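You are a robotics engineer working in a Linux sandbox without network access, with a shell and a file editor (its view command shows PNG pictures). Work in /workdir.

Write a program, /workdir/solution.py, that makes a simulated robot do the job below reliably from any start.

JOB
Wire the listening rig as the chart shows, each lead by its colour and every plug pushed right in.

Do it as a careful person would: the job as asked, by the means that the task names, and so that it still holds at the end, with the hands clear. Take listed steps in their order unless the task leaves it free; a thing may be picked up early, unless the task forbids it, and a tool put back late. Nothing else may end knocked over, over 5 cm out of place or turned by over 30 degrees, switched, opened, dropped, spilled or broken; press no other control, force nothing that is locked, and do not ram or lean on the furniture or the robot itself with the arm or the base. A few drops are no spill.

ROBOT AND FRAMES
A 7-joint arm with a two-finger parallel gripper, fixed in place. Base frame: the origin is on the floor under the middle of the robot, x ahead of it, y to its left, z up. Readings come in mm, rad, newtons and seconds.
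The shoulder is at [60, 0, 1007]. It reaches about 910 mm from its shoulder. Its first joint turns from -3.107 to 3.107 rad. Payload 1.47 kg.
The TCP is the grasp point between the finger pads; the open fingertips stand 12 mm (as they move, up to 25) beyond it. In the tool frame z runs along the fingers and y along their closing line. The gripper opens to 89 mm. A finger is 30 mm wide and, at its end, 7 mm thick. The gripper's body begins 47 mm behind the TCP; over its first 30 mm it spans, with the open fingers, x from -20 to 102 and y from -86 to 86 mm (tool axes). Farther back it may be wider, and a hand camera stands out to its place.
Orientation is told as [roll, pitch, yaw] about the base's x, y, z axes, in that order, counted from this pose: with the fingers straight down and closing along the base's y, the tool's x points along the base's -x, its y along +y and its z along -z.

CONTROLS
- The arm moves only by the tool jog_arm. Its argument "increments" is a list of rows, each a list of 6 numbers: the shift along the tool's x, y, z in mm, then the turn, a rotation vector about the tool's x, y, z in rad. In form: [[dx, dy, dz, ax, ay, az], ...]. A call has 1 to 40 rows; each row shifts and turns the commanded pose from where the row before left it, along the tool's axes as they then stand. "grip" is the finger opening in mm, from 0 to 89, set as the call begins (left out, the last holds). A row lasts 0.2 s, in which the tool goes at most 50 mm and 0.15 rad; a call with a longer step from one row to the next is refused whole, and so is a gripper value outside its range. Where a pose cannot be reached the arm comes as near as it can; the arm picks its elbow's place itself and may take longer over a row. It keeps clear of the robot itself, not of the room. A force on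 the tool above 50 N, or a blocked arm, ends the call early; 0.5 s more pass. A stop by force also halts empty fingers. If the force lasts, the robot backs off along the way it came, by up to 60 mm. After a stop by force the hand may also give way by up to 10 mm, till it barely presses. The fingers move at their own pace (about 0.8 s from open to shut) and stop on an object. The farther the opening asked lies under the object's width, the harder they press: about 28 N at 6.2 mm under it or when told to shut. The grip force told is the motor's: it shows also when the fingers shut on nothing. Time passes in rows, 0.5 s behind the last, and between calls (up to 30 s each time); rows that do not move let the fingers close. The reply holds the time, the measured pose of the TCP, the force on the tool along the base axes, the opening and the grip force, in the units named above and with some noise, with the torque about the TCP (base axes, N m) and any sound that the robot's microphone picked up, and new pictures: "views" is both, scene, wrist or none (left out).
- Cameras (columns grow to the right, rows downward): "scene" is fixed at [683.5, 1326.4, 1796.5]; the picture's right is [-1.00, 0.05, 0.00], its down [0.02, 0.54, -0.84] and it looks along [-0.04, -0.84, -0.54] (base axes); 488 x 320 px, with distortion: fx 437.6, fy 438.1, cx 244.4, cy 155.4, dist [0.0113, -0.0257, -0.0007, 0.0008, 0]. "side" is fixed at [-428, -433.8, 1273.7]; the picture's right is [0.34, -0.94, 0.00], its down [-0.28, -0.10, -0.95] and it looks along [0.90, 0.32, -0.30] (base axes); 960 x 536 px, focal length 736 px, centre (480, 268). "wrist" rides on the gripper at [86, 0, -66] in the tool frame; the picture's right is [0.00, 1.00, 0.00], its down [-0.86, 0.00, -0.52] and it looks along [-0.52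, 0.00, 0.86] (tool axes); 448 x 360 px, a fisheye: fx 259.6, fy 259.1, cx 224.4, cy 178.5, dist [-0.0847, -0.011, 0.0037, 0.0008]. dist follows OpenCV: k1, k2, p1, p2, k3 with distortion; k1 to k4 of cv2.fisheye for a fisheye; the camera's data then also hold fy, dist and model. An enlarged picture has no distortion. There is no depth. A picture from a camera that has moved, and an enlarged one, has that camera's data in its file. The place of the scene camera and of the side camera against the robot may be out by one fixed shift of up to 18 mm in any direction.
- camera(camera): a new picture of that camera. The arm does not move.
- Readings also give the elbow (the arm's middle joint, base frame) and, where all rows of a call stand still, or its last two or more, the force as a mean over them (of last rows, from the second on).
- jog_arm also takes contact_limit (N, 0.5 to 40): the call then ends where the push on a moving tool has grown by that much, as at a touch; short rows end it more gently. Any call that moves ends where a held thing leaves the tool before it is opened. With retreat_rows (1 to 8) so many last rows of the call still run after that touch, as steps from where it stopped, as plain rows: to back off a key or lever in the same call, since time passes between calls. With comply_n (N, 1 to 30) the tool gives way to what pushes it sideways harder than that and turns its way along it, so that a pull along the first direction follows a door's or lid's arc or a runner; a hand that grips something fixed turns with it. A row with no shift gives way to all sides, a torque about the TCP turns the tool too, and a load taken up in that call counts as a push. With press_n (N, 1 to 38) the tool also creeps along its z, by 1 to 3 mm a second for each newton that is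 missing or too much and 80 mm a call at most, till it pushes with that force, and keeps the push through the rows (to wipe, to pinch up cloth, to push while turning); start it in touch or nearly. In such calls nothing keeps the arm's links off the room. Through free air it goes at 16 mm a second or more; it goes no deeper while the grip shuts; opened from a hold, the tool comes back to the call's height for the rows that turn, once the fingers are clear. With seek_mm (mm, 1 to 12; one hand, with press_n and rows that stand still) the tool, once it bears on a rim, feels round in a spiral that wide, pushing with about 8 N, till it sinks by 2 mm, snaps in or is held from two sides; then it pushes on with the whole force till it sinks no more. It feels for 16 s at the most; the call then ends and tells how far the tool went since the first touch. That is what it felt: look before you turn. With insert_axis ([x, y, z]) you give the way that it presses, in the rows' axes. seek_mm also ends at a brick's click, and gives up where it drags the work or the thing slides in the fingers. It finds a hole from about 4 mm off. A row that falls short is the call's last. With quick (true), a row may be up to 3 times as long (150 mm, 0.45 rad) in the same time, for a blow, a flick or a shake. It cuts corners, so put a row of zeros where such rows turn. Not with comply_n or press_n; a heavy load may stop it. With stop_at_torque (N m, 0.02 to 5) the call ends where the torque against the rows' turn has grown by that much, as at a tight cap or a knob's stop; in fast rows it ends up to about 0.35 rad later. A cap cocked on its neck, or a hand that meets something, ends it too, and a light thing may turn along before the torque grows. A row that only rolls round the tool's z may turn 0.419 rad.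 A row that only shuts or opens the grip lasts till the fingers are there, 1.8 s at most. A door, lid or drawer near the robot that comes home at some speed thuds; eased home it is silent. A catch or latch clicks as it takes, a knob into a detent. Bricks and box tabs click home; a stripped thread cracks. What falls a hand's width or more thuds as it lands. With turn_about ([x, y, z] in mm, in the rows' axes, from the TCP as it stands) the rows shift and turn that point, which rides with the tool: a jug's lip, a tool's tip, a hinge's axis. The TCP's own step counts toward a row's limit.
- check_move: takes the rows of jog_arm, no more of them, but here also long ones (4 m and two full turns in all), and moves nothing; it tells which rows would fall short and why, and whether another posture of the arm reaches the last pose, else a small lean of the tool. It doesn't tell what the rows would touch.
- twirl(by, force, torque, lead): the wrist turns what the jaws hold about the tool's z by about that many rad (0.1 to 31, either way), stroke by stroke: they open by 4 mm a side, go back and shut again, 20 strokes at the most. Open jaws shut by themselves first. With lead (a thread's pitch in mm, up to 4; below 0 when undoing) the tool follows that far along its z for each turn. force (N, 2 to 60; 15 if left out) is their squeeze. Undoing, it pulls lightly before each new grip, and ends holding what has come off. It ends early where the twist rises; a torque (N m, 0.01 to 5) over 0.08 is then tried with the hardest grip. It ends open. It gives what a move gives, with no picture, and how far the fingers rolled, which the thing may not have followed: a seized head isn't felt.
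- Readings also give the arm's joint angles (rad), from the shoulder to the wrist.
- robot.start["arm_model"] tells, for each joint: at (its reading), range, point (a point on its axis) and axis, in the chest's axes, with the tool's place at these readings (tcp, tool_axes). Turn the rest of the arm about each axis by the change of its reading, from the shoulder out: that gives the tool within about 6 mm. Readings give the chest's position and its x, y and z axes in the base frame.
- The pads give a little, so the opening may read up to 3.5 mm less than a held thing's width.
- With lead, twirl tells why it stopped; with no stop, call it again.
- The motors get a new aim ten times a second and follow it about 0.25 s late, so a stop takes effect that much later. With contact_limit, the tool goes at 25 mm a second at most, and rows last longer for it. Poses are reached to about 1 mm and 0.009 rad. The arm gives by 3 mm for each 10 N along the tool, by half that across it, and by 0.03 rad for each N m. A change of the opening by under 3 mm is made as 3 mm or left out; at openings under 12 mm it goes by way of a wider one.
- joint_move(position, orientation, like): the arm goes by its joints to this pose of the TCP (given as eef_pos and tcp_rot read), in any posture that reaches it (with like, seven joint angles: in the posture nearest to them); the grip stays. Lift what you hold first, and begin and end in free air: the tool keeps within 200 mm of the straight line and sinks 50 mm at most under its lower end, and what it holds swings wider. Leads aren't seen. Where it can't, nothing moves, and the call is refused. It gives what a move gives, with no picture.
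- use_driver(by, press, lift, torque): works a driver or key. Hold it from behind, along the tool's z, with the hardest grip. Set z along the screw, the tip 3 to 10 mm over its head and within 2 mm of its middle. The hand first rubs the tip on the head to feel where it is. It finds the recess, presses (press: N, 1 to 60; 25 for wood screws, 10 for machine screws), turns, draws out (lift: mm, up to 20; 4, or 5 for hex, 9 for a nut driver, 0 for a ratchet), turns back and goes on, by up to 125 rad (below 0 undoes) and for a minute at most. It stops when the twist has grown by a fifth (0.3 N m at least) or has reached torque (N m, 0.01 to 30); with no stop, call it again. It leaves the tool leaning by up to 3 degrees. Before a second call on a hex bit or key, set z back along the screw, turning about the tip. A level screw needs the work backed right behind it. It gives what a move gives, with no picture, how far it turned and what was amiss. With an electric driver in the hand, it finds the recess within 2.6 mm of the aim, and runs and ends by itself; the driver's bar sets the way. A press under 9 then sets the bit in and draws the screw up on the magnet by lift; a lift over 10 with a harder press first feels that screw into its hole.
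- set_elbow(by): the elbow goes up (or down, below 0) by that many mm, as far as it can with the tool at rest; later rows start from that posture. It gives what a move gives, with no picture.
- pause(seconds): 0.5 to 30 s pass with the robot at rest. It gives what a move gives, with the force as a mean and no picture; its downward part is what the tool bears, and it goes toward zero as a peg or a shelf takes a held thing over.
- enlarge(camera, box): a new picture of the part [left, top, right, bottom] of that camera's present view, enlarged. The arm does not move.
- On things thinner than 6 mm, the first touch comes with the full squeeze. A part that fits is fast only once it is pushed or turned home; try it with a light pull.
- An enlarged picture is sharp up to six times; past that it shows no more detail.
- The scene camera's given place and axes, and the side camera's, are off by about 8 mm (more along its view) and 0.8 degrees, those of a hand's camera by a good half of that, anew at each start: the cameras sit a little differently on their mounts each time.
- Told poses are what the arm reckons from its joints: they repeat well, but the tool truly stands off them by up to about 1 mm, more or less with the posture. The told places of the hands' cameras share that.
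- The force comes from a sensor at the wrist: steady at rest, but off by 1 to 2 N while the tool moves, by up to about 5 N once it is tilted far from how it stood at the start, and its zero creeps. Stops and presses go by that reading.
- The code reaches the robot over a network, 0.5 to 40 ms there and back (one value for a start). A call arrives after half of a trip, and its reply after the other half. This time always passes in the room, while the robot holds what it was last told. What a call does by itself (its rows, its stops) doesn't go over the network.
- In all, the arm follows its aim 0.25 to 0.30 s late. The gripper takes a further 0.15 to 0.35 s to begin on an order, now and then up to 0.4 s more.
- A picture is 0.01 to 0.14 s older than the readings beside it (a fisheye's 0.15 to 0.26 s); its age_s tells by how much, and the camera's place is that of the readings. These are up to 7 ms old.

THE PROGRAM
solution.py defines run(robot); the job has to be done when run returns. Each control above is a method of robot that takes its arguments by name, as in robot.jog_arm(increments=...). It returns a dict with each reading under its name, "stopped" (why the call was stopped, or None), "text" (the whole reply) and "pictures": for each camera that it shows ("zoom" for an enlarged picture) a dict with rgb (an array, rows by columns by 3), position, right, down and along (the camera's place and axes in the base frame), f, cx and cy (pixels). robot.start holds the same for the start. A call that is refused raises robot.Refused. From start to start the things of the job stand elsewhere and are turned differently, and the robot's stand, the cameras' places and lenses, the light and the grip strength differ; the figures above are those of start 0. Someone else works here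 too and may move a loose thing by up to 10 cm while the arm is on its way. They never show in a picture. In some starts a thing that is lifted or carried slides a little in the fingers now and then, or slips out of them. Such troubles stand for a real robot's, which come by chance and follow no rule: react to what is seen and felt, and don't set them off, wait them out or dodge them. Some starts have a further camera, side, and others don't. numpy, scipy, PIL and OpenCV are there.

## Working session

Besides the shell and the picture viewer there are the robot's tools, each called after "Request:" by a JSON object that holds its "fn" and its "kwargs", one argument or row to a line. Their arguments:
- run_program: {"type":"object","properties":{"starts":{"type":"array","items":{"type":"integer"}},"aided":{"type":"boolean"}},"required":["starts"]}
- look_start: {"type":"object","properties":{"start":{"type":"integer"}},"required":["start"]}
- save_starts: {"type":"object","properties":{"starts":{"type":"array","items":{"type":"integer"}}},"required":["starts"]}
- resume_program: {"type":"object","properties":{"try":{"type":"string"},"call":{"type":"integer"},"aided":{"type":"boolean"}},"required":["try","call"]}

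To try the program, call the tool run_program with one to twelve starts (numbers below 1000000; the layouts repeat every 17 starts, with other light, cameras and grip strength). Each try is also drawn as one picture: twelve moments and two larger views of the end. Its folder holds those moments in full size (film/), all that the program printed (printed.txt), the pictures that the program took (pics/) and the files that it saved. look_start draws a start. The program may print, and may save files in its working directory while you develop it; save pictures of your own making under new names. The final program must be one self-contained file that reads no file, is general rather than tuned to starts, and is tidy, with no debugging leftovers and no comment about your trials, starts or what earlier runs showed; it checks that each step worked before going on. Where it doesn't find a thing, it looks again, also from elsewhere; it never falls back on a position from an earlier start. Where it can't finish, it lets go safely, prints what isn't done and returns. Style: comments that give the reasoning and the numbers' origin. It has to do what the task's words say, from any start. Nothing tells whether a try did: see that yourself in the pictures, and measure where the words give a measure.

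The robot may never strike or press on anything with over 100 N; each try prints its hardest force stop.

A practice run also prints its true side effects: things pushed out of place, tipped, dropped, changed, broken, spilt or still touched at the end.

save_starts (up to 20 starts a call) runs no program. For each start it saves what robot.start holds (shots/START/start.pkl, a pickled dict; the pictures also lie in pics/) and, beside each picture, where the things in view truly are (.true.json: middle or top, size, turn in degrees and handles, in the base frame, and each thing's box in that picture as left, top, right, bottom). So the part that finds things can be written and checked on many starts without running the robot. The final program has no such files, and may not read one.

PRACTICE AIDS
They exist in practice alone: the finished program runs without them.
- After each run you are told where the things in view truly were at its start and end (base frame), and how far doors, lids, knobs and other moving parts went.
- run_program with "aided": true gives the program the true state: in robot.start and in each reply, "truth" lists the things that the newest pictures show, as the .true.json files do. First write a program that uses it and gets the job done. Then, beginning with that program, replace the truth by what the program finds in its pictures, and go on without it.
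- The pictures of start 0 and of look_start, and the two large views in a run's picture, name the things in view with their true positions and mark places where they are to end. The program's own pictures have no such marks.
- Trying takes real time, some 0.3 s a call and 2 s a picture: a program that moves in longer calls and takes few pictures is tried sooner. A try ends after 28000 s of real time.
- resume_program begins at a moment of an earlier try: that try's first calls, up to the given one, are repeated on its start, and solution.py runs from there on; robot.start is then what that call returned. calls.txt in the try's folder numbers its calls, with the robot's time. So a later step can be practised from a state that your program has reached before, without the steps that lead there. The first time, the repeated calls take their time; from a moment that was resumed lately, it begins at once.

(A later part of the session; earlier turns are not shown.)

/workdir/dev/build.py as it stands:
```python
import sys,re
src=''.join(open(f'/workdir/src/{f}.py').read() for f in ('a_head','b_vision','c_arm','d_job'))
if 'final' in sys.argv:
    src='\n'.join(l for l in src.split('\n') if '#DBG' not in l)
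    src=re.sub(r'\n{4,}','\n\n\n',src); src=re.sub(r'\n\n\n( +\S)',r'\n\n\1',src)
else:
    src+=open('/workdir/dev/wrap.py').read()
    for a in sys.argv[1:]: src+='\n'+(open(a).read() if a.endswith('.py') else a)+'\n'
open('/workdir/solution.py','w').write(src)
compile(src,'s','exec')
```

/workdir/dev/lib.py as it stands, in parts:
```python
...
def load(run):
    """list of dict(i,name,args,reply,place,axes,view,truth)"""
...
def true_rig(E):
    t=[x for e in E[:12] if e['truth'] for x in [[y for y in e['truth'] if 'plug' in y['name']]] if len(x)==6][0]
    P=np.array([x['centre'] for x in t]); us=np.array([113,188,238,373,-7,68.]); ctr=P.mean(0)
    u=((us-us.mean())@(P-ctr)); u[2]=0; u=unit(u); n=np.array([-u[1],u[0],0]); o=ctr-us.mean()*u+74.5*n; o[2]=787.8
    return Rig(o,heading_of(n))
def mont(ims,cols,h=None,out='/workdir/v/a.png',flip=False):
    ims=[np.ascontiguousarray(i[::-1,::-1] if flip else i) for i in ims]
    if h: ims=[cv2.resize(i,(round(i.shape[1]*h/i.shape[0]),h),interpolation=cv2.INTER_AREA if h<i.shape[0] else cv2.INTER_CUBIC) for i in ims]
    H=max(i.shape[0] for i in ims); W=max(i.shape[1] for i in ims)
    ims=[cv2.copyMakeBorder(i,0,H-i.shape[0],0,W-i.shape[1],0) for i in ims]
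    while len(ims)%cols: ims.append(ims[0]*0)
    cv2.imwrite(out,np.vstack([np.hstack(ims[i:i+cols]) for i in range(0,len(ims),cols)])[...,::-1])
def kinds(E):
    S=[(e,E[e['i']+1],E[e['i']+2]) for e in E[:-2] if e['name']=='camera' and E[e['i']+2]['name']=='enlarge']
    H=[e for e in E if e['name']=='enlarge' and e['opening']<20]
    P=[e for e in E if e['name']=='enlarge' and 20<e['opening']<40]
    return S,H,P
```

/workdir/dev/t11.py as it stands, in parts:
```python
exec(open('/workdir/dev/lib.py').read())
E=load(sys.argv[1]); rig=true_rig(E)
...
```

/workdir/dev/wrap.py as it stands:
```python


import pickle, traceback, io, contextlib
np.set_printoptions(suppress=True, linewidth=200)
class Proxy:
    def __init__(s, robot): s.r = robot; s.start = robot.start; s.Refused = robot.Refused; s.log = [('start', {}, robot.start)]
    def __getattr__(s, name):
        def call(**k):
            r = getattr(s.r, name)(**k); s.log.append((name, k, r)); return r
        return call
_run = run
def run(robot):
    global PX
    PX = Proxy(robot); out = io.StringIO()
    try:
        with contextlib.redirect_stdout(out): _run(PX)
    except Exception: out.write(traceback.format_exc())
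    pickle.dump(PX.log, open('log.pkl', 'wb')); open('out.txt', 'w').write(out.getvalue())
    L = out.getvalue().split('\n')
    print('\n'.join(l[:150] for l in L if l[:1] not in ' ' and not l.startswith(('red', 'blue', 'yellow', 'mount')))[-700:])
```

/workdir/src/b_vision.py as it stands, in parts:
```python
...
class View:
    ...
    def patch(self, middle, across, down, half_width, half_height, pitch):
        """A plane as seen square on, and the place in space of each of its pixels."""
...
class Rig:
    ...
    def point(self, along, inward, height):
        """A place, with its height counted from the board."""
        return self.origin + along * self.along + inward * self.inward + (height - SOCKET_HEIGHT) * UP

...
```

Request:
{"fn": "run_program", "kwargs": {
  "starts": [0,2,3,4,8,16,17,18],
  "aided": true
}}

```text
start 0: the program ran to its end; ended at 565 s after 402 calls; force stops 0; side effects: none; picture: runs/015_start0/film.png
truly, at the start (base frame, mm): red lead middle [595.0, 62.0, 757.0]; red plug middle [688.0, 19.0, 761.0], turned -137.0 degrees; red plug middle [633.0, -33.0, 761.0], turned -137.0 degrees; blue lead middle [471.0, -32.0, 757.0]; blue plug middle [597.0, -67.0, 761.0], turned -137.0 degrees; blue plug middle [499.0, -160.0, 761.0], turned -137.0 degrees; yellow lead middle [682.0, 144.0, 757.0]; yellow plug middle [775.0, 101.0, 761.0], turned -137.0 degrees; yellow plug middle [720.0, 50.0, 761.0], turned -137.0 degrees
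truly, at the end (base frame, mm): red lead middle [696.0, 59.0, 774.0]; red plug middle [781.0, 11.0, 788.0], turned -137.0 degrees; red plug middle [740.0, -29.0, 788.0], turned -137.0 degrees; blue lead middle [564.0, -52.0, 778.0]; blue plug middle [706.0, -61.0, 788.0], turned -136.0 degrees; blue plug middle [565.0, -194.0, 788.0], turned -137.0 degrees; yellow lead middle [632.0, 12.0, 774.0]; yellow plug middle [740.0, 10.0, 763.0], turned -116.0 degrees; yellow plug middle [673.0, -93.0, 788.0], turned -137.0 degrees; listening rig middle [639.0, -32.0, 817.0], turned -136.0 degrees; wiring chart middle [844.0, -282.0, 933.0], turned -134.0 degrees
ngers hold no plug (opening 0.0 mm)
Setback with the yellow lead: the fingers can't get down beside the plug
Setback with the red lead: the fingers hold no plug (opening 0.0 mm)
Setback with the red lead: the fingers hold no plug (opening 0.0 mm)
Setback with the blue lead: the fingers hold no plug (opening 0.0 mm)
Setback with the blue lead: the fingers hold no plug (opening 0.0 mm)
Setback with the yellow lead: the fingers can't get down beside the plug
Setback with the yellow lead: the fingers can't get down beside the plug
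Setback with the yellow lead: the fingers can't get down beside the plug
Setback with the yellow lead: the fingers can't get down beside the plug
Home: {1, 2, 3, 4, 6}

start 2: the program ran to its end; ended at 514 s after 371 calls; force stops 0; side effects: none; picture: runs/015_start2/film.png
truly, at the start (base frame, mm): red lead middle [490.0, -181.0, 757.0]; red plug middle [527.0, -276.0, 761.0], turned -180.0 degrees; red plug middle [452.0, -276.0, 761.0], turned -180.0 degrees; blue lead middle [335.0, -164.0, 757.0]; blue plug middle [402.0, -276.0, 761.0], turned -180.0 degrees; blue plug middle [267.0, -276.0, 761.0], turned -180.0 degrees; yellow lead middle [610.0, -181.0, 757.0]; yellow plug middle [647.0, -276.0, 761.0], turned -180.0 degrees; yellow plug middle [572.0, -276.0, 761.0], turned -180.0 degrees
truly, at the end (base frame, mm): red lead middle [569.0, -230.0, 768.0]; red plug middle [591.0, -346.0, 788.0], turned 180.0 degrees; red plug middle [475.0, -276.0, 762.0], turned 141.0 degrees; blue lead middle [389.0, -242.0, 776.0]; blue plug middle [486.0, -346.0, 788.0], turned -180.0 degrees; blue plug middle [293.0, -346.0, 788.0], turned 180.0 degrees; yellow lead middle [542.0, -195.0, 758.0]; yellow plug middle [632.0, -275.0, 762.0], turned -152.0 degrees; yellow plug middle [451.0, -280.0, 761.0], turned 150.0 degrees; listening rig middle [457.0, -279.0, 817.0], turned -180.0 degrees; wiring chart middle [461.0, -594.0, 933.0], turned 180.0 degrees
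 the fingers hold no plug (opening 0.0 mm)
Setback with the blue lead: the fingers hold no plug (opening 0.0 mm)
Setback with the yellow lead: the fingers can't get down beside the plug
Setback with the yellow lead: the fingers can't get down beside the plug
Setback with the yellow lead: the fingers can't get down beside the plug
Setback with the yellow lead: the fingers can't get down beside the plug
Setback with the red lead: the fingers can't get down beside the plug
Setback with the red lead: the fingers can't get down beside the plug
Setback with the red lead: the fingers can't get down beside the plug
Setback with the red lead: the fingers can't get down beside the plug
Home: {1, 3, 6}

start 3: the program ran to its end; ended at 627 s after 453 calls; force stops 0; side effects: none; picture: runs/015_start3/film.png
truly, at the start (base frame, mm): red lead middle [498.0, 229.0, 757.0]; red plug middle [592.0, 189.0, 761.0], turned -134.0 degrees; red plug middle [540.0, 135.0, 761.0], turned -134.0 degrees; blue lead middle [378.0, 129.0, 757.0]; blue plug middle [505.0, 100.0, 761.0], turned -134.0 degrees; blue plug middle [411.0, 3.0, 761.0], turned -134.0 degrees; yellow lead middle [581.0, 315.0, 757.0]; yellow plug middle [676.0, 276.0, 761.0], turned -134.0 degrees; yellow plug middle [623.0, 222.0, 761.0], turned -134.0 degrees; listening rig middle [545.0, 137.0, 817.0], turned -134.0 degrees; wiring chart middle [755.0, -94.0, 933.0], turned -137.0 degrees
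truly, at the end (base frame, mm): red lead middle [595.0, 230.0, 771.0]; red plug middle [633.0, 160.0, 762.0], turned -177.0 degrees; red plug middle [646.0, 143.0, 788.0], turned -134.0 degrees; blue lead middle [415.0, 94.0, 766.0]; blue plug middle [487.0, 53.0, 762.0], turned -163.0 degrees; blue plug middle [481.0, -31.0, 788.0], turned -134.0 degrees; yellow lead middle [500.0, 78.0, 786.0]; yellow plug middle [539.0, 31.0, 788.0], turned -134.0 degrees; yellow plug middle [583.0, 76.0, 788.0], turned -133.0 degrees; listening rig middle [546.0, 135.0, 817.0], turned -134.0 degrees; wiring chart middle [755.0, -94.0, 933.0], turned -137.0 degrees
ad: the fingers hold no plug (opening 0.0 mm)
Setback with the blue lead: the fingers can't get down beside the plug
Setback with the blue lead: the fingers can't get down beside the plug
Setback with the blue lead: the fingers can't get down beside the plug
Setback with the red lead: the fingers can't get down beside the plug
Setback with the red lead: the fingers can't get down beside the plug
Setback with the red lead: the fingers can't get down beside the plug
Setback with the blue lead: the fingers can't get down beside the plug
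Setback with the blue lead: the fingers can't get down beside the plug
Setback with the blue lead: the fingers can't get down beside the plug
Home: {2, 4, 5, 6}

start 4: the program ran to its end; ended at 475 s after 344 calls; force stops 0; side effects: none; picture: runs/015_start4/film.png
truly, at the start (base frame, mm): red lead middle [572.0, 161.0, 757.0]; red plug middle [668.0, 126.0, 761.0], turned -132.0 degrees; red plug middle [618.0, 70.0, 761.0], turned -132.0 degrees; blue lead middle [456.0, 56.0, 757.0]; blue plug middle [585.0, 32.0, 761.0], turned -132.0 degrees; blue plug middle [495.0, -69.0, 761.0], turned -132.0 degrees; yellow lead middle [652.0, 251.0, 757.0]; yellow plug middle [748.0, 216.0, 761.0], turned -132.0 degrees; yellow plug middle [698.0, 160.0, 761.0], turned -132.0 degrees; listening rig middle [623.0, 72.0, 817.0], turned -132.0 degrees; wiring chart middle [829.0, -187.0, 933.0], turned -143.0 degrees
truly, at the end (base frame, mm): red lead middle [585.0, 182.0, 762.0]; red plug middle [693.0, 163.0, 762.0], turned -121.0 degrees; red plug middle [613.0, 76.0, 762.0], turned -143.0 degrees; blue lead middle [551.0, 45.0, 774.0]; blue plug middle [693.0, 49.0, 788.0], turned -131.0 degrees; blue plug middle [564.0, -96.0, 788.0], turned -132.0 degrees; yellow lead middle [565.0, 168.0, 758.0]; yellow plug middle [678.0, 196.0, 761.0], turned -97.0 degrees; yellow plug middle [604.0, 55.0, 762.0], turned -143.0 degrees; listening rig middle [623.0, 72.0, 817.0], turned -132.0 degrees
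ad: the fingers hold no plug (opening 0.0 mm)
Setback with the blue lead: the fingers hold no plug (opening 0.0 mm)
Setback with the yellow lead: the fingers can't get down beside the plug
Setback with the yellow lead: the fingers can't get down beside the plug
Setback with the yellow lead: the fingers can't get down beside the plug
Setback with the yellow lead: the fingers can't get down beside the plug
Setback with the red lead: the fingers can't get down beside the plug
Setback with the red lead: the fingers can't get down beside the plug
Setback with the red lead: the fingers can't get down beside the plug
Setback with the red lead: the fingers can't get down beside the plug
Home: {3, 6}

start 8: the program ran to its end; ended at 511 s after 365 calls; force stops 0; side effects: none; picture: runs/015_start8/film.png
truly, at the start (base frame, mm): red lead middle [493.0, -350.0, 757.0]; red plug middle [530.0, -445.0, 761.0], turned -180.0 degrees; red plug middle [455.0, -445.0, 761.0], turned -180.0 degrees; blue lead middle [337.0, -334.0, 757.0]; blue plug middle [405.0, -446.0, 761.0], turned -180.0 degrees; blue plug middle [270.0, -446.0, 761.0], turned -180.0 degrees; yellow lead middle [612.0, -350.0, 757.0]; yellow plug middle [650.0, -445.0, 761.0], turned -180.0 degrees; yellow plug middle [575.0, -445.0, 761.0], turned -180.0 degrees; listening rig middle [460.0, -448.0, 817.0], turned -180.0 degrees
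truly, at the end (base frame, mm): red lead middle [565.0, -420.0, 781.0]; red plug middle [594.0, -515.0, 788.0], turned -180.0 degrees; red plug middle [536.0, -515.0, 788.0], turned -180.0 degrees; blue lead middle [392.0, -413.0, 774.0]; blue plug middle [490.0, -515.0, 788.0], turned -180.0 degrees; blue plug middle [296.0, -516.0, 788.0], turned 180.0 degrees; yellow lead middle [551.0, -349.0, 758.0]; yellow plug middle [638.0, -430.0, 762.0], turned -153.0 degrees; yellow plug middle [470.0, -438.0, 762.0], turned 155.0 degrees; listening rig middle [460.0, -448.0, 817.0], turned -180.0 degrees; wiring chart middle [443.0, -754.0, 933.0], turned 180.0 degrees
fingers can't get down beside the plug
Setback with the yellow lead: the fingers can't get down beside the plug
Setback with the red lead: the fingers hold no plug (opening 0.0 mm)
Setback with the red lead: the fingers hold no plug (opening 0.0 mm)
Setback with the blue lead: the fingers hold no plug (opening 0.0 mm)
Setback with the blue lead: the fingers hold no plug (opening 0.0 mm)
Setback with the yellow lead: the fingers can't get down beside the plug
Setback with the yellow lead: the fingers can't get down beside the plug
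Setback with the yellow lead: the fingers can't get down beside the plug
Setback with the yellow lead: the fingers can't get down beside the plug
Home: {1, 2, 3, 6}

start 16: the program ran to its end; ended at 699 s after 497 calls; force stops 0; side effects: none; picture: runs/015_start16/film.png
truly, at the start (base frame, mm): red lead middle [597.0, 51.0, 757.0]; red plug middle [689.0, 6.0, 761.0], turned -138.0 degrees; red plug middle [633.0, -45.0, 761.0], turned -138.0 degrees; blue lead middle [471.0, -41.0, 757.0]; blue plug middle [596.0, -78.0, 761.0], turned -138.0 degrees; blue plug middle [496.0, -169.0, 761.0], turned -138.0 degrees; yellow lead middle [686.0, 131.0, 757.0]; yellow plug middle [778.0, 86.0, 761.0], turned -138.0 degrees; yellow plug middle [722.0, 36.0, 761.0], turned -138.0 degrees
truly, at the end (base frame, mm): red lead middle [695.0, 44.0, 789.0]; red plug middle [783.0, -5.0, 788.0], turned -138.0 degrees; red plug middle [740.0, -44.0, 788.0], turned -137.0 degrees; blue lead middle [566.0, -64.0, 775.0]; blue plug middle [706.0, -75.0, 788.0], turned -137.0 degrees; blue plug middle [564.0, -206.0, 788.0], turned -138.0 degrees; yellow lead middle [593.0, -110.0, 782.0]; yellow plug middle [626.0, -149.0, 788.0], turned -137.0 degrees; yellow plug middle [672.0, -106.0, 788.0], turned -137.0 degrees; listening rig middle [639.0, -45.0, 817.0], turned -137.0 degrees
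ead: the fingers can't get down beside the plug
Setback with the yellow lead: the fingers can't get down beside the plug
Setback with the red lead: the fingers can't get down beside the plug
Setback with the red lead: the fingers can't get down beside the plug
Setback with the red lead: the fingers can't get down beside the plug
Setback with the blue lead: the fingers hold no plug (opening 0.0 mm)
Setback with the blue lead: the fingers hold no plug (opening 0.0 mm)
Setback with the yellow lead: the fingers hold no plug (opening 0.0 mm)
Setback with the yellow lead: the plug stuck before it was home
Setback with the red lead: the fingers hold no plug (opening 0.0 mm)
Home: {1, 2, 3, 4, 5, 6}

start 17: the program ran to its end; ended at 676 s after 471 calls; force stops 0; side effects: none; picture: runs/015_start17/film.png
truly, at the start (base frame, mm): red lead middle [595.0, 62.0, 757.0]; red plug middle [688.0, 19.0, 761.0], turned -137.0 degrees; red plug middle [633.0, -33.0, 761.0], turned -137.0 degrees; blue lead middle [471.0, -32.0, 757.0]; blue plug middle [597.0, -67.0, 761.0], turned -137.0 degrees; blue plug middle [499.0, -160.0, 761.0], turned -137.0 degrees; yellow lead middle [682.0, 144.0, 757.0]; yellow plug middle [775.0, 101.0, 761.0], turned -137.0 degrees; yellow plug middle [720.0, 50.0, 761.0], turned -137.0 degrees; listening rig middle [639.0, -31.0, 817.0], turned -137.0 degrees
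truly, at the end (base frame, mm): red lead middle [684.0, 65.0, 768.0]; red plug middle [786.0, 8.0, 788.0], turned -137.0 degrees; red plug middle [635.0, -41.0, 762.0], turned 175.0 degrees; blue lead middle [569.0, -54.0, 768.0]; blue plug middle [709.0, -62.0, 788.0], turned -137.0 degrees; blue plug middle [567.0, -194.0, 788.0], turned -138.0 degrees; yellow lead middle [602.0, -14.0, 774.0]; yellow plug middle [612.0, -69.0, 762.0], turned 174.0 degrees; yellow plug middle [676.0, -94.0, 788.0], turned -137.0 degrees; listening rig middle [643.0, -32.0, 817.0], turned -137.0 degrees; wiring chart middle [844.0, -282.0, 933.0], turned -134.0 degrees
 the fingers can't get down beside the plug
Setback with the red lead: the fingers can't get down beside the plug
Setback with the blue lead: the fingers hold no plug (opening 0.0 mm)
Setback with the blue lead: the fingers hold no plug (opening 0.0 mm)
Setback with the yellow lead: the fingers hold no plug (opening 0.0 mm)
Setback with the yellow lead: the fingers can't get down beside the plug
Setback with the yellow lead: the fingers can't get down beside the plug
Setback with the red lead: the fingers can't get down beside the plug
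Setback with the red lead: the fingers can't get down beside the plug
Setback with the red lead: the fingers can't get down beside the plug
Home: {1, 3, 4, 6}

start 18: the program ran to its end; ended at 539 s after 387 calls; force stops 0; side effects: none; picture: runs/015_start18/film.png
truly, at the start (base frame, mm): red lead middle [575.0, 17.0, 757.0]; red plug middle [669.0, -24.0, 761.0], turned -136.0 degrees; red plug middle [615.0, -77.0, 761.0], turned -136.0 degrees; blue lead middle [453.0, -79.0, 757.0]; blue plug middle [579.0, -112.0, 761.0], turned -136.0 degrees; blue plug middle [483.0, -206.0, 761.0], turned -136.0 degrees; yellow lead middle [661.0, 101.0, 757.0]; yellow plug middle [754.0, 59.0, 761.0], turned -136.0 degrees; yellow plug middle [701.0, 7.0, 761.0], turned -136.0 degrees; listening rig middle [620.0, -75.0, 817.0], turned -136.0 degrees
truly, at the end (base frame, mm): red lead middle [677.0, 16.0, 771.0]; red plug middle [763.0, -31.0, 788.0], turned -136.0 degrees; red plug middle [721.0, -71.0, 788.0], turned -135.0 degrees; blue lead middle [546.0, -97.0, 778.0]; blue plug middle [688.0, -103.0, 788.0], turned -136.0 degrees; blue plug middle [549.0, -239.0, 788.0], turned -136.0 degrees; yellow lead middle [622.0, -22.0, 772.0]; yellow plug middle [741.0, 31.0, 762.0], turned -80.0 degrees; yellow plug middle [655.0, -135.0, 788.0], turned -136.0 degrees; listening rig middle [620.0, -75.0, 817.0], turned -136.0 degrees; wiring chart middle [820.0, -327.0, 933.0], turned -133.0 degrees
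gers can't get down beside the plug
Setback with the yellow lead: the fingers can't get down beside the plug
Setback with the red lead: the fingers hold no plug (opening 0.0 mm)
Setback with the red lead: the fingers hold no plug (opening 0.0 mm)
Setback with the blue lead: the fingers hold no plug (opening 0.0 mm)
Setback with the blue lead: the fingers hold no plug (opening 0.0 mm)
Setback with the yellow lead: the fingers can't get down beside the plug
Setback with the yellow lead: the fingers can't get down beside the plug
Setback with the yellow lead: the fingers can't get down beside the plug
Setback with the yellow lead: the fingers can't get down beside the plug
Home: {1, 2, 3, 4, 6}
```

```bash
cd /workdir && cat > dev/v2.py <<'EOF'
exec(open('/workdir/dev/lib.py').read())
import re
# views of the first survey after each forced drop
ims=[]
for run in sys.argv[1:]:
    E=load(run); S,H,P=kinds(E); rig=true_rig(E)
    for l in open(f'/workdir/runs/{run}/out.txt'):
        if 'DROP' in l:
            i=int(l.split()[-1]); w=[s[0] for s in S if s[0]['i']>=i]
            if not w: continue
            im,_=w[0]['view'].patch(rig.point(180,-100,7),rig.along,-rig.inward,210,125,1.35)
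            im=np.ascontiguousarray(im); cv2.putText(im,f"{run[9:]}:{w[0]['i']}",(3,180),0,0.45,(0,0,0),1)
            ims.append(im)
mont(ims[:30],5,flip=False)
EOF
python3 dev/v2.py 015_start0 015_start2 015_start3 015_start4 015_start8 015_start16 015_start17 015_start18
```

```text
(no output)
```

View /workdir/v/a.png

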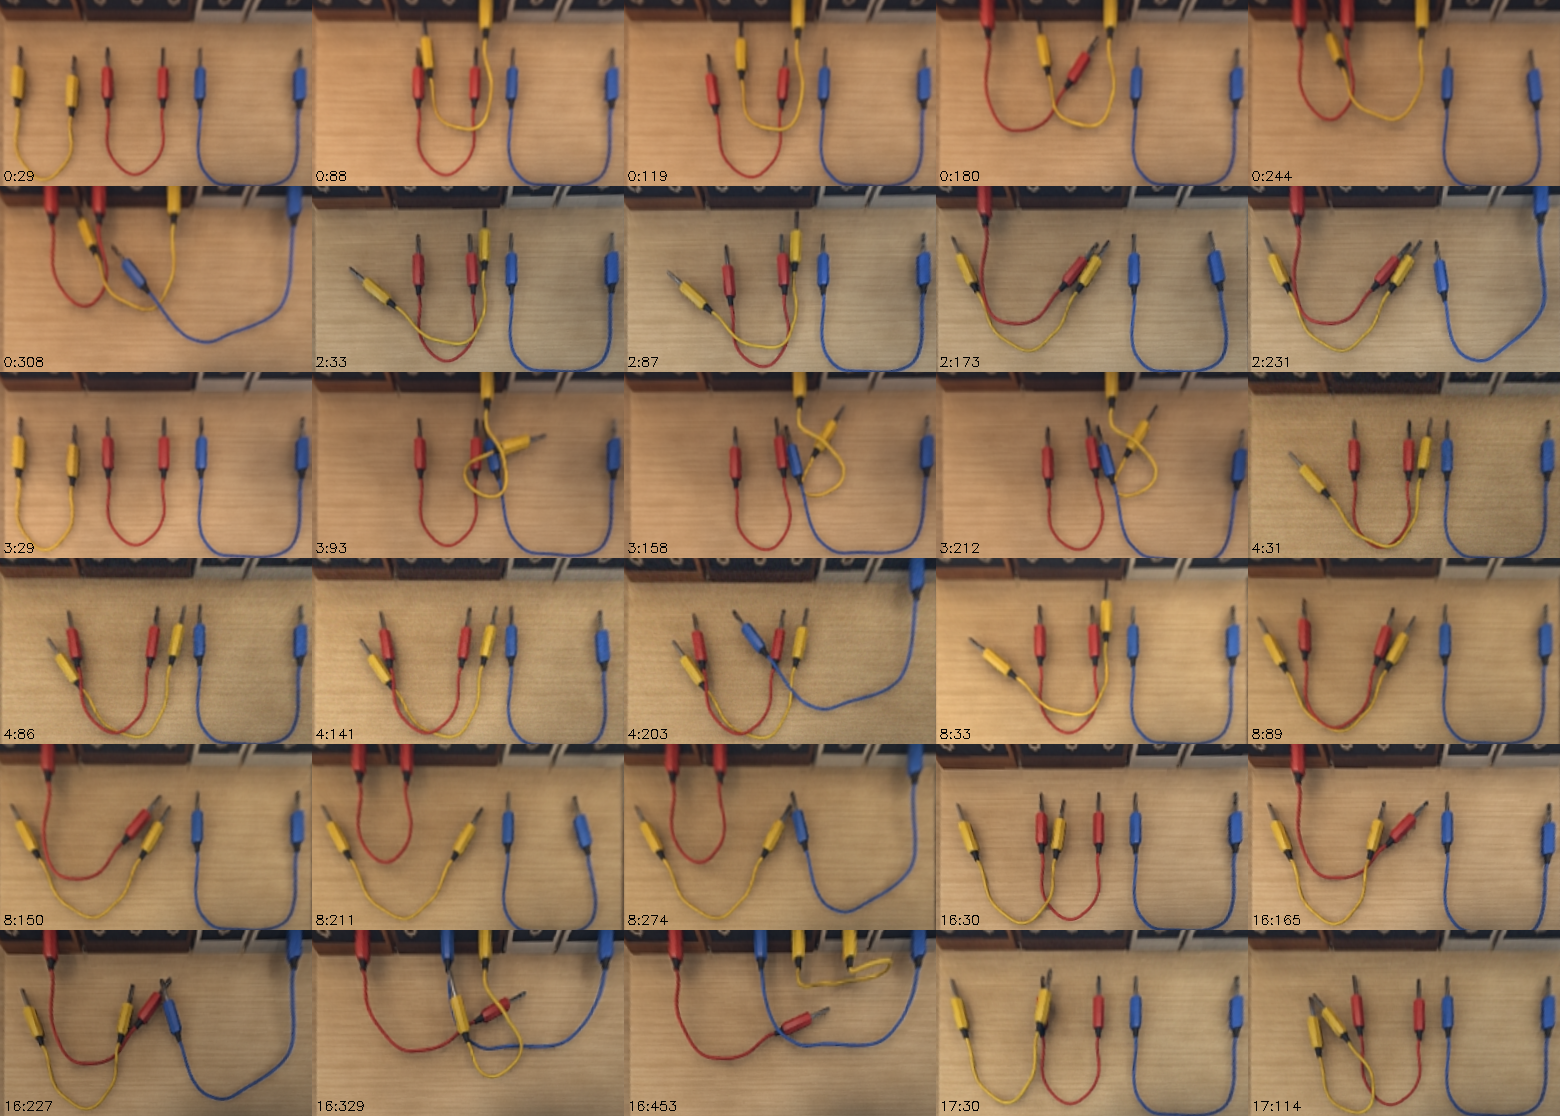

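```bash
cd /workdir && python3 dev/build.py 'FLIP=True'
```

```text
(no output)
```

Request:
{"fn": "run_program", "kwargs": {
  "starts": [1001,2002,3003,4004,5005,6006,7007,8008,9009,10010,11011,12012]
}}

```text
start 1001: the program ran to its end; ended at 367 s after 272 calls; force stops 0; side effects: none; picture: runs/016_start1001/film.png
truly, at the start (base frame, mm): red lead middle [548.0, 134.0, 757.0]; red plug middle [644.0, 100.0, 761.0], turned -131.0 degrees; red plug middle [594.0, 43.0, 761.0], turned -131.0 degrees; blue lead middle [433.0, 29.0, 757.0]; blue plug middle [561.0, 6.0, 761.0], turned -131.0 degrees; blue plug middle [472.0, -95.0, 761.0], turned -131.0 degrees; yellow lead middle [627.0, 224.0, 757.0]; yellow plug middle [723.0, 190.0, 761.0], turned -131.0 degrees; yellow plug middle [674.0, 133.0, 761.0], turned -131.0 degrees
truly, at the end (base frame, mm): red lead middle [648.0, 142.0, 780.0]; red plug middle [738.0, 101.0, 788.0], turned -131.0 degrees; red plug middle [700.0, 57.0, 788.0], turned -131.0 degrees; blue lead middle [528.0, 18.0, 774.0]; blue plug middle [669.0, 23.0, 788.0], turned -132.0 degrees; blue plug middle [541.0, -123.0, 788.0], turned -132.0 degrees; yellow lead middle [555.0, -11.0, 774.0]; yellow plug middle [597.0, -59.0, 788.0], turned -132.0 degrees; yellow plug middle [639.0, -12.0, 788.0], turned -131.0 degrees; listening rig middle [600.0, 45.0, 817.0], turned -131.0 degrees; wiring chart middle [822.0, -179.0, 933.0], turned -134.0 degrees
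Home: {1, 2, 3, 4, 5, 6}

start 2002: the program ran to its end; ended at 373 s after 273 calls; force stops 0; side effects: none; picture: runs/016_start2002/film.png
truly, at the start (base frame, mm): red lead middle [542.0, 65.0, 757.0]; red plug middle [636.0, 25.0, 761.0], turned -135.0 degrees; red plug middle [583.0, -28.0, 761.0], turned -135.0 degrees; blue lead middle [421.0, -33.0, 757.0]; blue plug middle [548.0, -64.0, 761.0], turned -135.0 degrees; blue plug middle [453.0, -160.0, 761.0], turned -135.0 degrees; yellow lead middle [626.0, 150.0, 757.0]; yellow plug middle [720.0, 110.0, 761.0], turned -135.0 degrees; yellow plug middle [667.0, 57.0, 761.0], turned -135.0 degrees
truly, at the end (base frame, mm): red lead middle [641.0, 63.0, 780.0]; red plug middle [730.0, 18.0, 788.0], turned -134.0 degrees; red plug middle [690.0, -24.0, 788.0], turned -133.0 degrees; blue lead middle [517.0, -56.0, 774.0]; blue plug middle [658.0, -57.0, 788.0], turned -134.0 degrees; blue plug middle [525.0, -198.0, 788.0], turned -134.0 degrees; yellow lead middle [543.0, -86.0, 774.0]; yellow plug middle [583.0, -136.0, 788.0], turned -134.0 degrees; yellow plug middle [627.0, -91.0, 788.0], turned -133.0 degrees; listening rig middle [590.0, -32.0, 817.0], turned -134.0 degrees; wiring chart middle [823.0, -253.0, 933.0], turned -136.0 degrees
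Home: {1, 2, 3, 4, 5, 6}

start 3003: the program ran to its end; ended at 358 s after 270 calls; force stops 0; side effects: none; picture: runs/016_start3003/film.png
truly, at the start (base frame, mm): red lead middle [515.0, 47.0, 757.0]; red plug middle [610.0, 10.0, 761.0], turned -133.0 degrees; red plug middle [559.0, -45.0, 761.0], turned -133.0 degrees; blue lead middle [397.0, -56.0, 757.0]; blue plug middle [525.0, -82.0, 761.0], turned -133.0 degrees; blue plug middle [434.0, -181.0, 761.0], turned -133.0 degrees; yellow lead middle [596.0, 135.0, 757.0]; yellow plug middle [691.0, 99.0, 761.0], turned -133.0 degrees; yellow plug middle [640.0, 43.0, 761.0], turned -133.0 degrees; listening rig middle [564.0, -43.0, 817.0], turned -133.0 degrees
truly, at the end (base frame, mm): red lead middle [615.0, 53.0, 780.0]; red plug middle [704.0, 9.0, 788.0], turned -133.0 degrees; red plug middle [665.0, -34.0, 788.0], turned -132.0 degrees; blue lead middle [492.0, -69.0, 774.0]; blue plug middle [634.0, -67.0, 788.0], turned -133.0 degrees; blue plug middle [503.0, -210.0, 788.0], turned -133.0 degrees; yellow lead middle [519.0, -98.0, 774.0]; yellow plug middle [560.0, -147.0, 788.0], turned -133.0 degrees; yellow plug middle [603.0, -101.0, 788.0], turned -132.0 degrees; listening rig middle [565.0, -43.0, 817.0], turned -133.0 degrees; wiring chart middle [779.0, -263.0, 933.0], turned -138.0 degrees
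Home: {1, 2, 3, 4, 5, 6}

start 4004: the program ran to its end; ended at 410 s after 301 calls; force stops 0; side effects: none; picture: runs/016_start4004/film.png
truly, at the start (base frame, mm): red lead middle [569.0, 169.0, 757.0]; red plug middle [665.0, 133.0, 761.0], turned -132.0 degrees; red plug middle [614.0, 78.0, 761.0], turned -132.0 degrees; blue lead middle [452.0, 66.0, 757.0]; blue plug middle [580.0, 41.0, 761.0], turned -132.0 degrees; blue plug middle [489.0, -59.0, 761.0], turned -132.0 degrees; yellow lead middle [650.0, 258.0, 757.0]; yellow plug middle [746.0, 222.0, 761.0], turned -132.0 degrees; yellow plug middle [695.0, 166.0, 761.0], turned -132.0 degrees; wiring chart middle [815.0, -169.0, 933.0], turned -132.0 degrees; listening rig middle [619.0, 80.0, 817.0], turned -132.0 degrees
truly, at the end (base frame, mm): red lead middle [569.0, 169.0, 757.0]; red plug middle [665.0, 133.0, 761.0], turned -132.0 degrees; red plug middle [614.0, 78.0, 761.0], turned -132.0 degrees; blue lead middle [452.0, 66.0, 757.0]; blue plug middle [580.0, 41.0, 761.0], turned -132.0 degrees; blue plug middle [490.0, -59.0, 761.0], turned -132.0 degrees; yellow lead middle [650.0, 258.0, 757.0]; yellow plug middle [746.0, 222.0, 761.0], turned -132.0 degrees; yellow plug middle [696.0, 167.0, 761.0], turned -132.0 degrees; listening rig middle [619.0, 80.0, 817.0], turned -132.0 degrees; wiring chart middle [815.0, -169.0, 933.0], turned -132.0 degrees
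ow lead: the fingers can't get down beside the plug
Setback with the yellow lead: the fingers can't get down beside the plug
Setback with the red lead: the fingers can't get down beside the plug
Setback with the red lead: the fingers can't get down beside the plug
Setback with the red lead: the fingers can't get down beside the plug
Setback with the red lead: the fingers can't get down beside the plug
Setback with the blue lead: the fingers can't get down beside the plug
Setback with the blue lead: the fingers can't get down beside the plug
Setback with the blue lead: the fingers can't get down beside the plug
Setback with the blue lead: the fingers can't get down beside the plug
Home: set()

start 5005: the program ran to its end; ended at 360 s after 267 calls; force stops 0; side effects: none; picture: runs/016_start5005/film.png
truly, at the start (base frame, mm): red lead middle [556.0, 16.0, 757.0]; red plug middle [651.0, -21.0, 761.0], turned -133.0 degrees; red plug middle [600.0, -76.0, 761.0], turned -133.0 degrees; blue lead middle [438.0, -85.0, 757.0]; blue plug middle [565.0, -112.0, 761.0], turned -133.0 degrees; blue plug middle [473.0, -211.0, 761.0], turned -133.0 degrees; yellow lead middle [638.0, 104.0, 757.0]; yellow plug middle [733.0, 66.0, 761.0], turned -133.0 degrees; yellow plug middle [682.0, 11.0, 761.0], turned -133.0 degrees; listening rig middle [605.0, -74.0, 817.0], turned -133.0 degrees; wiring chart middle [817.0, -287.0, 933.0], turned -133.0 degrees
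truly, at the end (base frame, mm): red lead middle [656.0, 21.0, 780.0]; red plug middle [745.0, -23.0, 788.0], turned -133.0 degrees; red plug middle [705.0, -66.0, 788.0], turned -133.0 degrees; blue lead middle [533.0, -99.0, 774.0]; blue plug middle [674.0, -99.0, 788.0], turned -133.0 degrees; blue plug middle [541.0, -241.0, 788.0], turned -133.0 degrees; yellow lead middle [559.0, -128.0, 774.0]; yellow plug middle [600.0, -179.0, 788.0], turned -133.0 degrees; yellow plug middle [642.0, -133.0, 788.0], turned -133.0 degrees; listening rig middle [605.0, -74.0, 817.0], turned -133.0 degrees; wiring chart middle [817.0, -287.0, 933.0], turned -133.0 degrees
Home: {1, 2, 3, 4, 5, 6}

start 6006: the program ran to its end; ended at 353 s after 263 calls; force stops 0; side effects: none; picture: runs/016_start6006/film.png
truly, at the start (base frame, mm): red lead middle [525.0, 127.0, 757.0]; red plug middle [618.0, 84.0, 761.0], turned -136.0 degrees; red plug middle [563.0, 33.0, 761.0], turned -136.0 degrees; blue lead middle [401.0, 33.0, 757.0]; blue plug middle [527.0, -2.0, 761.0], turned -136.0 degrees; blue plug middle [429.0, -95.0, 761.0], turned -136.0 degrees; yellow lead middle [612.0, 210.0, 757.0]; yellow plug middle [705.0, 167.0, 761.0], turned -136.0 degrees; yellow plug middle [650.0, 115.0, 761.0], turned -136.0 degrees; listening rig middle [569.0, 34.0, 817.0], turned -136.0 degrees
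truly, at the end (base frame, mm): red lead middle [626.0, 127.0, 780.0]; red plug middle [712.0, 77.0, 788.0], turned -137.0 degrees; red plug middle [669.0, 37.0, 788.0], turned -136.0 degrees; blue lead middle [495.0, 13.0, 774.0]; blue plug middle [636.0, 5.0, 788.0], turned -137.0 degrees; blue plug middle [496.0, -128.0, 788.0], turned -137.0 degrees; yellow lead middle [520.0, -18.0, 774.0]; yellow plug middle [557.0, -70.0, 788.0], turned -137.0 degrees; yellow plug middle [603.0, -27.0, 788.0], turned -136.0 degrees; listening rig middle [569.0, 34.0, 817.0], turned -136.0 degrees; wiring chart middle [785.0, -211.0, 933.0], turned -135.0 degrees
Home: {1, 2, 3, 4, 5, 6}

start 7007: the program ran to its end; ended at 368 s after 270 calls; force stops 0; side effects: none; picture: runs/016_start7007/film.png
truly, at the start (base frame, mm): red lead middle [498.0, 229.0, 757.0]; red plug middle [592.0, 189.0, 761.0], turned -134.0 degrees; red plug middle [540.0, 135.0, 761.0], turned -134.0 degrees; blue lead middle [378.0, 129.0, 757.0]; blue plug middle [505.0, 100.0, 761.0], turned -134.0 degrees; blue plug middle [411.0, 3.0, 761.0], turned -134.0 degrees; yellow lead middle [581.0, 315.0, 757.0]; yellow plug middle [676.0, 276.0, 761.0], turned -134.0 degrees; yellow plug middle [623.0, 222.0, 761.0], turned -134.0 degrees; listening rig middle [545.0, 137.0, 817.0], turned -134.0 degrees
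truly, at the end (base frame, mm): red lead middle [598.0, 232.0, 780.0]; red plug middle [686.0, 186.0, 788.0], turned -134.0 degrees; red plug middle [646.0, 144.0, 788.0], turned -134.0 degrees; blue lead middle [473.0, 113.0, 774.0]; blue plug middle [614.0, 111.0, 788.0], turned -134.0 degrees; blue plug middle [479.0, -28.0, 788.0], turned -134.0 degrees; yellow lead middle [498.0, 84.0, 774.0]; yellow plug middle [538.0, 33.0, 788.0], turned -134.0 degrees; yellow plug middle [582.0, 78.0, 788.0], turned -134.0 degrees; listening rig middle [545.0, 137.0, 817.0], turned -134.0 degrees; wiring chart middle [755.0, -94.0, 933.0], turned -137.0 degrees
Home: {1, 2, 3, 4, 5, 6}

start 8008: the program ran to its end; ended at 370 s after 273 calls; force stops 0; side effects: none; picture: runs/016_start8008/film.png
truly, at the start (base frame, mm): red lead middle [575.0, 17.0, 757.0]; red plug middle [669.0, -24.0, 761.0], turned -136.0 degrees; red plug middle [615.0, -77.0, 761.0], turned -136.0 degrees; blue lead middle [453.0, -79.0, 757.0]; blue plug middle [579.0, -112.0, 761.0], turned -136.0 degrees; blue plug middle [483.0, -206.0, 761.0], turned -136.0 degrees; yellow lead middle [661.0, 101.0, 757.0]; yellow plug middle [754.0, 59.0, 761.0], turned -136.0 degrees; yellow plug middle [701.0, 7.0, 761.0], turned -136.0 degrees
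truly, at the end (base frame, mm): red lead middle [681.0, 16.0, 780.0]; red plug middle [767.0, -34.0, 788.0], turned -137.0 degrees; red plug middle [725.0, -73.0, 788.0], turned -136.0 degrees; blue lead middle [550.0, -97.0, 774.0]; blue plug middle [691.0, -105.0, 788.0], turned -136.0 degrees; blue plug middle [551.0, -239.0, 788.0], turned -137.0 degrees; yellow lead middle [575.0, -128.0, 774.0]; yellow plug middle [612.0, -180.0, 788.0], turned -137.0 degrees; yellow plug middle [658.0, -137.0, 788.0], turned -136.0 degrees; listening rig middle [624.0, -76.0, 817.0], turned -136.0 degrees; wiring chart middle [820.0, -327.0, 933.0], turned -133.0 degrees
Home: {1, 2, 3, 4, 5, 6}

start 9009: the program ran to its end; ended at 372 s after 274 calls; force stops 0; side effects: none; picture: runs/016_start9009/film.png
truly, at the start (base frame, mm): red lead middle [597.0, 51.0, 757.0]; red plug middle [689.0, 6.0, 761.0], turned -138.0 degrees; red plug middle [633.0, -45.0, 761.0], turned -138.0 degrees; blue lead middle [471.0, -41.0, 757.0]; blue plug middle [596.0, -78.0, 761.0], turned -138.0 degrees; blue plug middle [496.0, -169.0, 761.0], turned -138.0 degrees; yellow lead middle [686.0, 131.0, 757.0]; yellow plug middle [778.0, 86.0, 761.0], turned -138.0 degrees; yellow plug middle [722.0, 36.0, 761.0], turned -138.0 degrees
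truly, at the end (base frame, mm): red lead middle [697.0, 47.0, 780.0]; red plug middle [783.0, -4.0, 788.0], turned -138.0 degrees; red plug middle [740.0, -43.0, 788.0], turned -137.0 degrees; blue lead middle [565.0, -63.0, 774.0]; blue plug middle [706.0, -74.0, 788.0], turned -138.0 degrees; blue plug middle [563.0, -205.0, 788.0], turned -138.0 degrees; yellow lead middle [588.0, -94.0, 774.0]; yellow plug middle [625.0, -148.0, 788.0], turned -138.0 degrees; yellow plug middle [672.0, -105.0, 788.0], turned -137.0 degrees; listening rig middle [639.0, -44.0, 817.0], turned -138.0 degrees
Home: {1, 2, 3, 4, 5, 6}

start 10010: the program ran to its end; ended at 368 s after 272 calls; force stops 0; side effects: none; picture: runs/016_start10010/film.png
truly, at the start (base frame, mm): red lead middle [526.0, 117.0, 757.0]; red plug middle [622.0, 82.0, 761.0], turned -132.0 degrees; red plug middle [572.0, 26.0, 761.0], turned -132.0 degrees; blue lead middle [410.0, 12.0, 757.0]; blue plug middle [539.0, -11.0, 761.0], turned -132.0 degrees; blue plug middle [449.0, -112.0, 761.0], turned -132.0 degrees; yellow lead middle [605.0, 207.0, 757.0]; yellow plug middle [701.0, 172.0, 761.0], turned -132.0 degrees; yellow plug middle [651.0, 116.0, 761.0], turned -132.0 degrees; listening rig middle [577.0, 28.0, 817.0], turned -132.0 degrees; wiring chart middle [808.0, -222.0, 933.0], turned -129.0 degrees
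truly, at the end (base frame, mm): red lead middle [625.0, 124.0, 780.0]; red plug middle [715.0, 83.0, 788.0], turned -131.0 degrees; red plug middle [678.0, 39.0, 788.0], turned -131.0 degrees; blue lead middle [506.0, -1.0, 775.0]; blue plug middle [647.0, 4.0, 788.0], turned -131.0 degrees; blue plug middle [520.0, -142.0, 788.0], turned -131.0 degrees; yellow lead middle [534.0, -30.0, 774.0]; yellow plug middle [576.0, -78.0, 788.0], turned -131.0 degrees; yellow plug middle [617.0, -31.0, 788.0], turned -131.0 degrees; listening rig middle [578.0, 27.0, 817.0], turned -131.0 degrees
Home: {1, 2, 3, 4, 5, 6}

start 11011: the program ran to its end; ended at 388 s after 281 calls; force stops 0; side effects: none; picture: runs/016_start11011/film.png
truly, at the start (base frame, mm): red lead middle [534.0, 182.0, 757.0]; red plug middle [625.0, 138.0, 761.0], turned -137.0 degrees; red plug middle [570.0, 87.0, 761.0], turned -137.0 degrees; blue lead middle [408.0, 90.0, 757.0]; blue plug middle [534.0, 53.0, 761.0], turned -137.0 degrees; blue plug middle [434.0, -38.0, 761.0], turned -137.0 degrees; yellow lead middle [622.0, 264.0, 757.0]; yellow plug middle [714.0, 219.0, 761.0], turned -137.0 degrees; yellow plug middle [658.0, 168.0, 761.0], turned -137.0 degrees; listening rig middle [576.0, 89.0, 817.0], turned -137.0 degrees; wiring chart middle [765.0, -137.0, 933.0], turned -135.0 degrees
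truly, at the end (base frame, mm): red lead middle [634.0, 180.0, 780.0]; red plug middle [719.0, 129.0, 788.0], turned -137.0 degrees; red plug middle [676.0, 90.0, 788.0], turned -137.0 degrees; blue lead middle [502.0, 68.0, 774.0]; blue plug middle [643.0, 58.0, 788.0], turned -137.0 degrees; blue plug middle [500.0, -73.0, 788.0], turned -138.0 degrees; yellow lead middle [526.0, 37.0, 774.0]; yellow plug middle [563.0, -15.0, 788.0], turned -138.0 degrees; yellow plug middle [609.0, 27.0, 788.0], turned -137.0 degrees; listening rig middle [576.0, 88.0, 817.0], turned -137.0 degrees; wiring chart middle [765.0, -137.0, 933.0], turned -135.0 degrees
Home: {1, 2, 3, 4, 5, 6}

start 12012: the program ran to its end; ended at 383 s after 275 calls; force stops 0; side effects: none; picture: runs/016_start12012/film.png
truly, at the start (base frame, mm): red lead middle [538.0, 58.0, 757.0]; red plug middle [633.0, 19.0, 761.0], turned -134.0 degrees; red plug middle [581.0, -35.0, 761.0], turned -134.0 degrees; blue lead middle [418.0, -42.0, 757.0]; blue plug middle [546.0, -71.0, 761.0], turned -134.0 degrees; blue plug middle [452.0, -168.0, 761.0], turned -134.0 degrees; yellow lead middle [622.0, 144.0, 757.0]; yellow plug middle [716.0, 105.0, 761.0], turned -134.0 degrees; yellow plug middle [664.0, 51.0, 761.0], turned -134.0 degrees; listening rig middle [586.0, -33.0, 817.0], turned -134.0 degrees
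truly, at the end (base frame, mm): red lead middle [639.0, 59.0, 780.0]; red plug middle [727.0, 15.0, 788.0], turned -134.0 degrees; red plug middle [687.0, -28.0, 788.0], turned -133.0 degrees; blue lead middle [514.0, -60.0, 774.0]; blue plug middle [656.0, -61.0, 788.0], turned -134.0 degrees; blue plug middle [522.0, -201.0, 788.0], turned -134.0 degrees; yellow lead middle [540.0, -88.0, 774.0]; yellow plug middle [581.0, -140.0, 788.0], turned -134.0 degrees; yellow plug middle [623.0, -94.0, 788.0], turned -133.0 degrees; listening rig middle [587.0, -35.0, 817.0], turned -134.0 degrees
Home: {1, 2, 3, 4, 5, 6}
```

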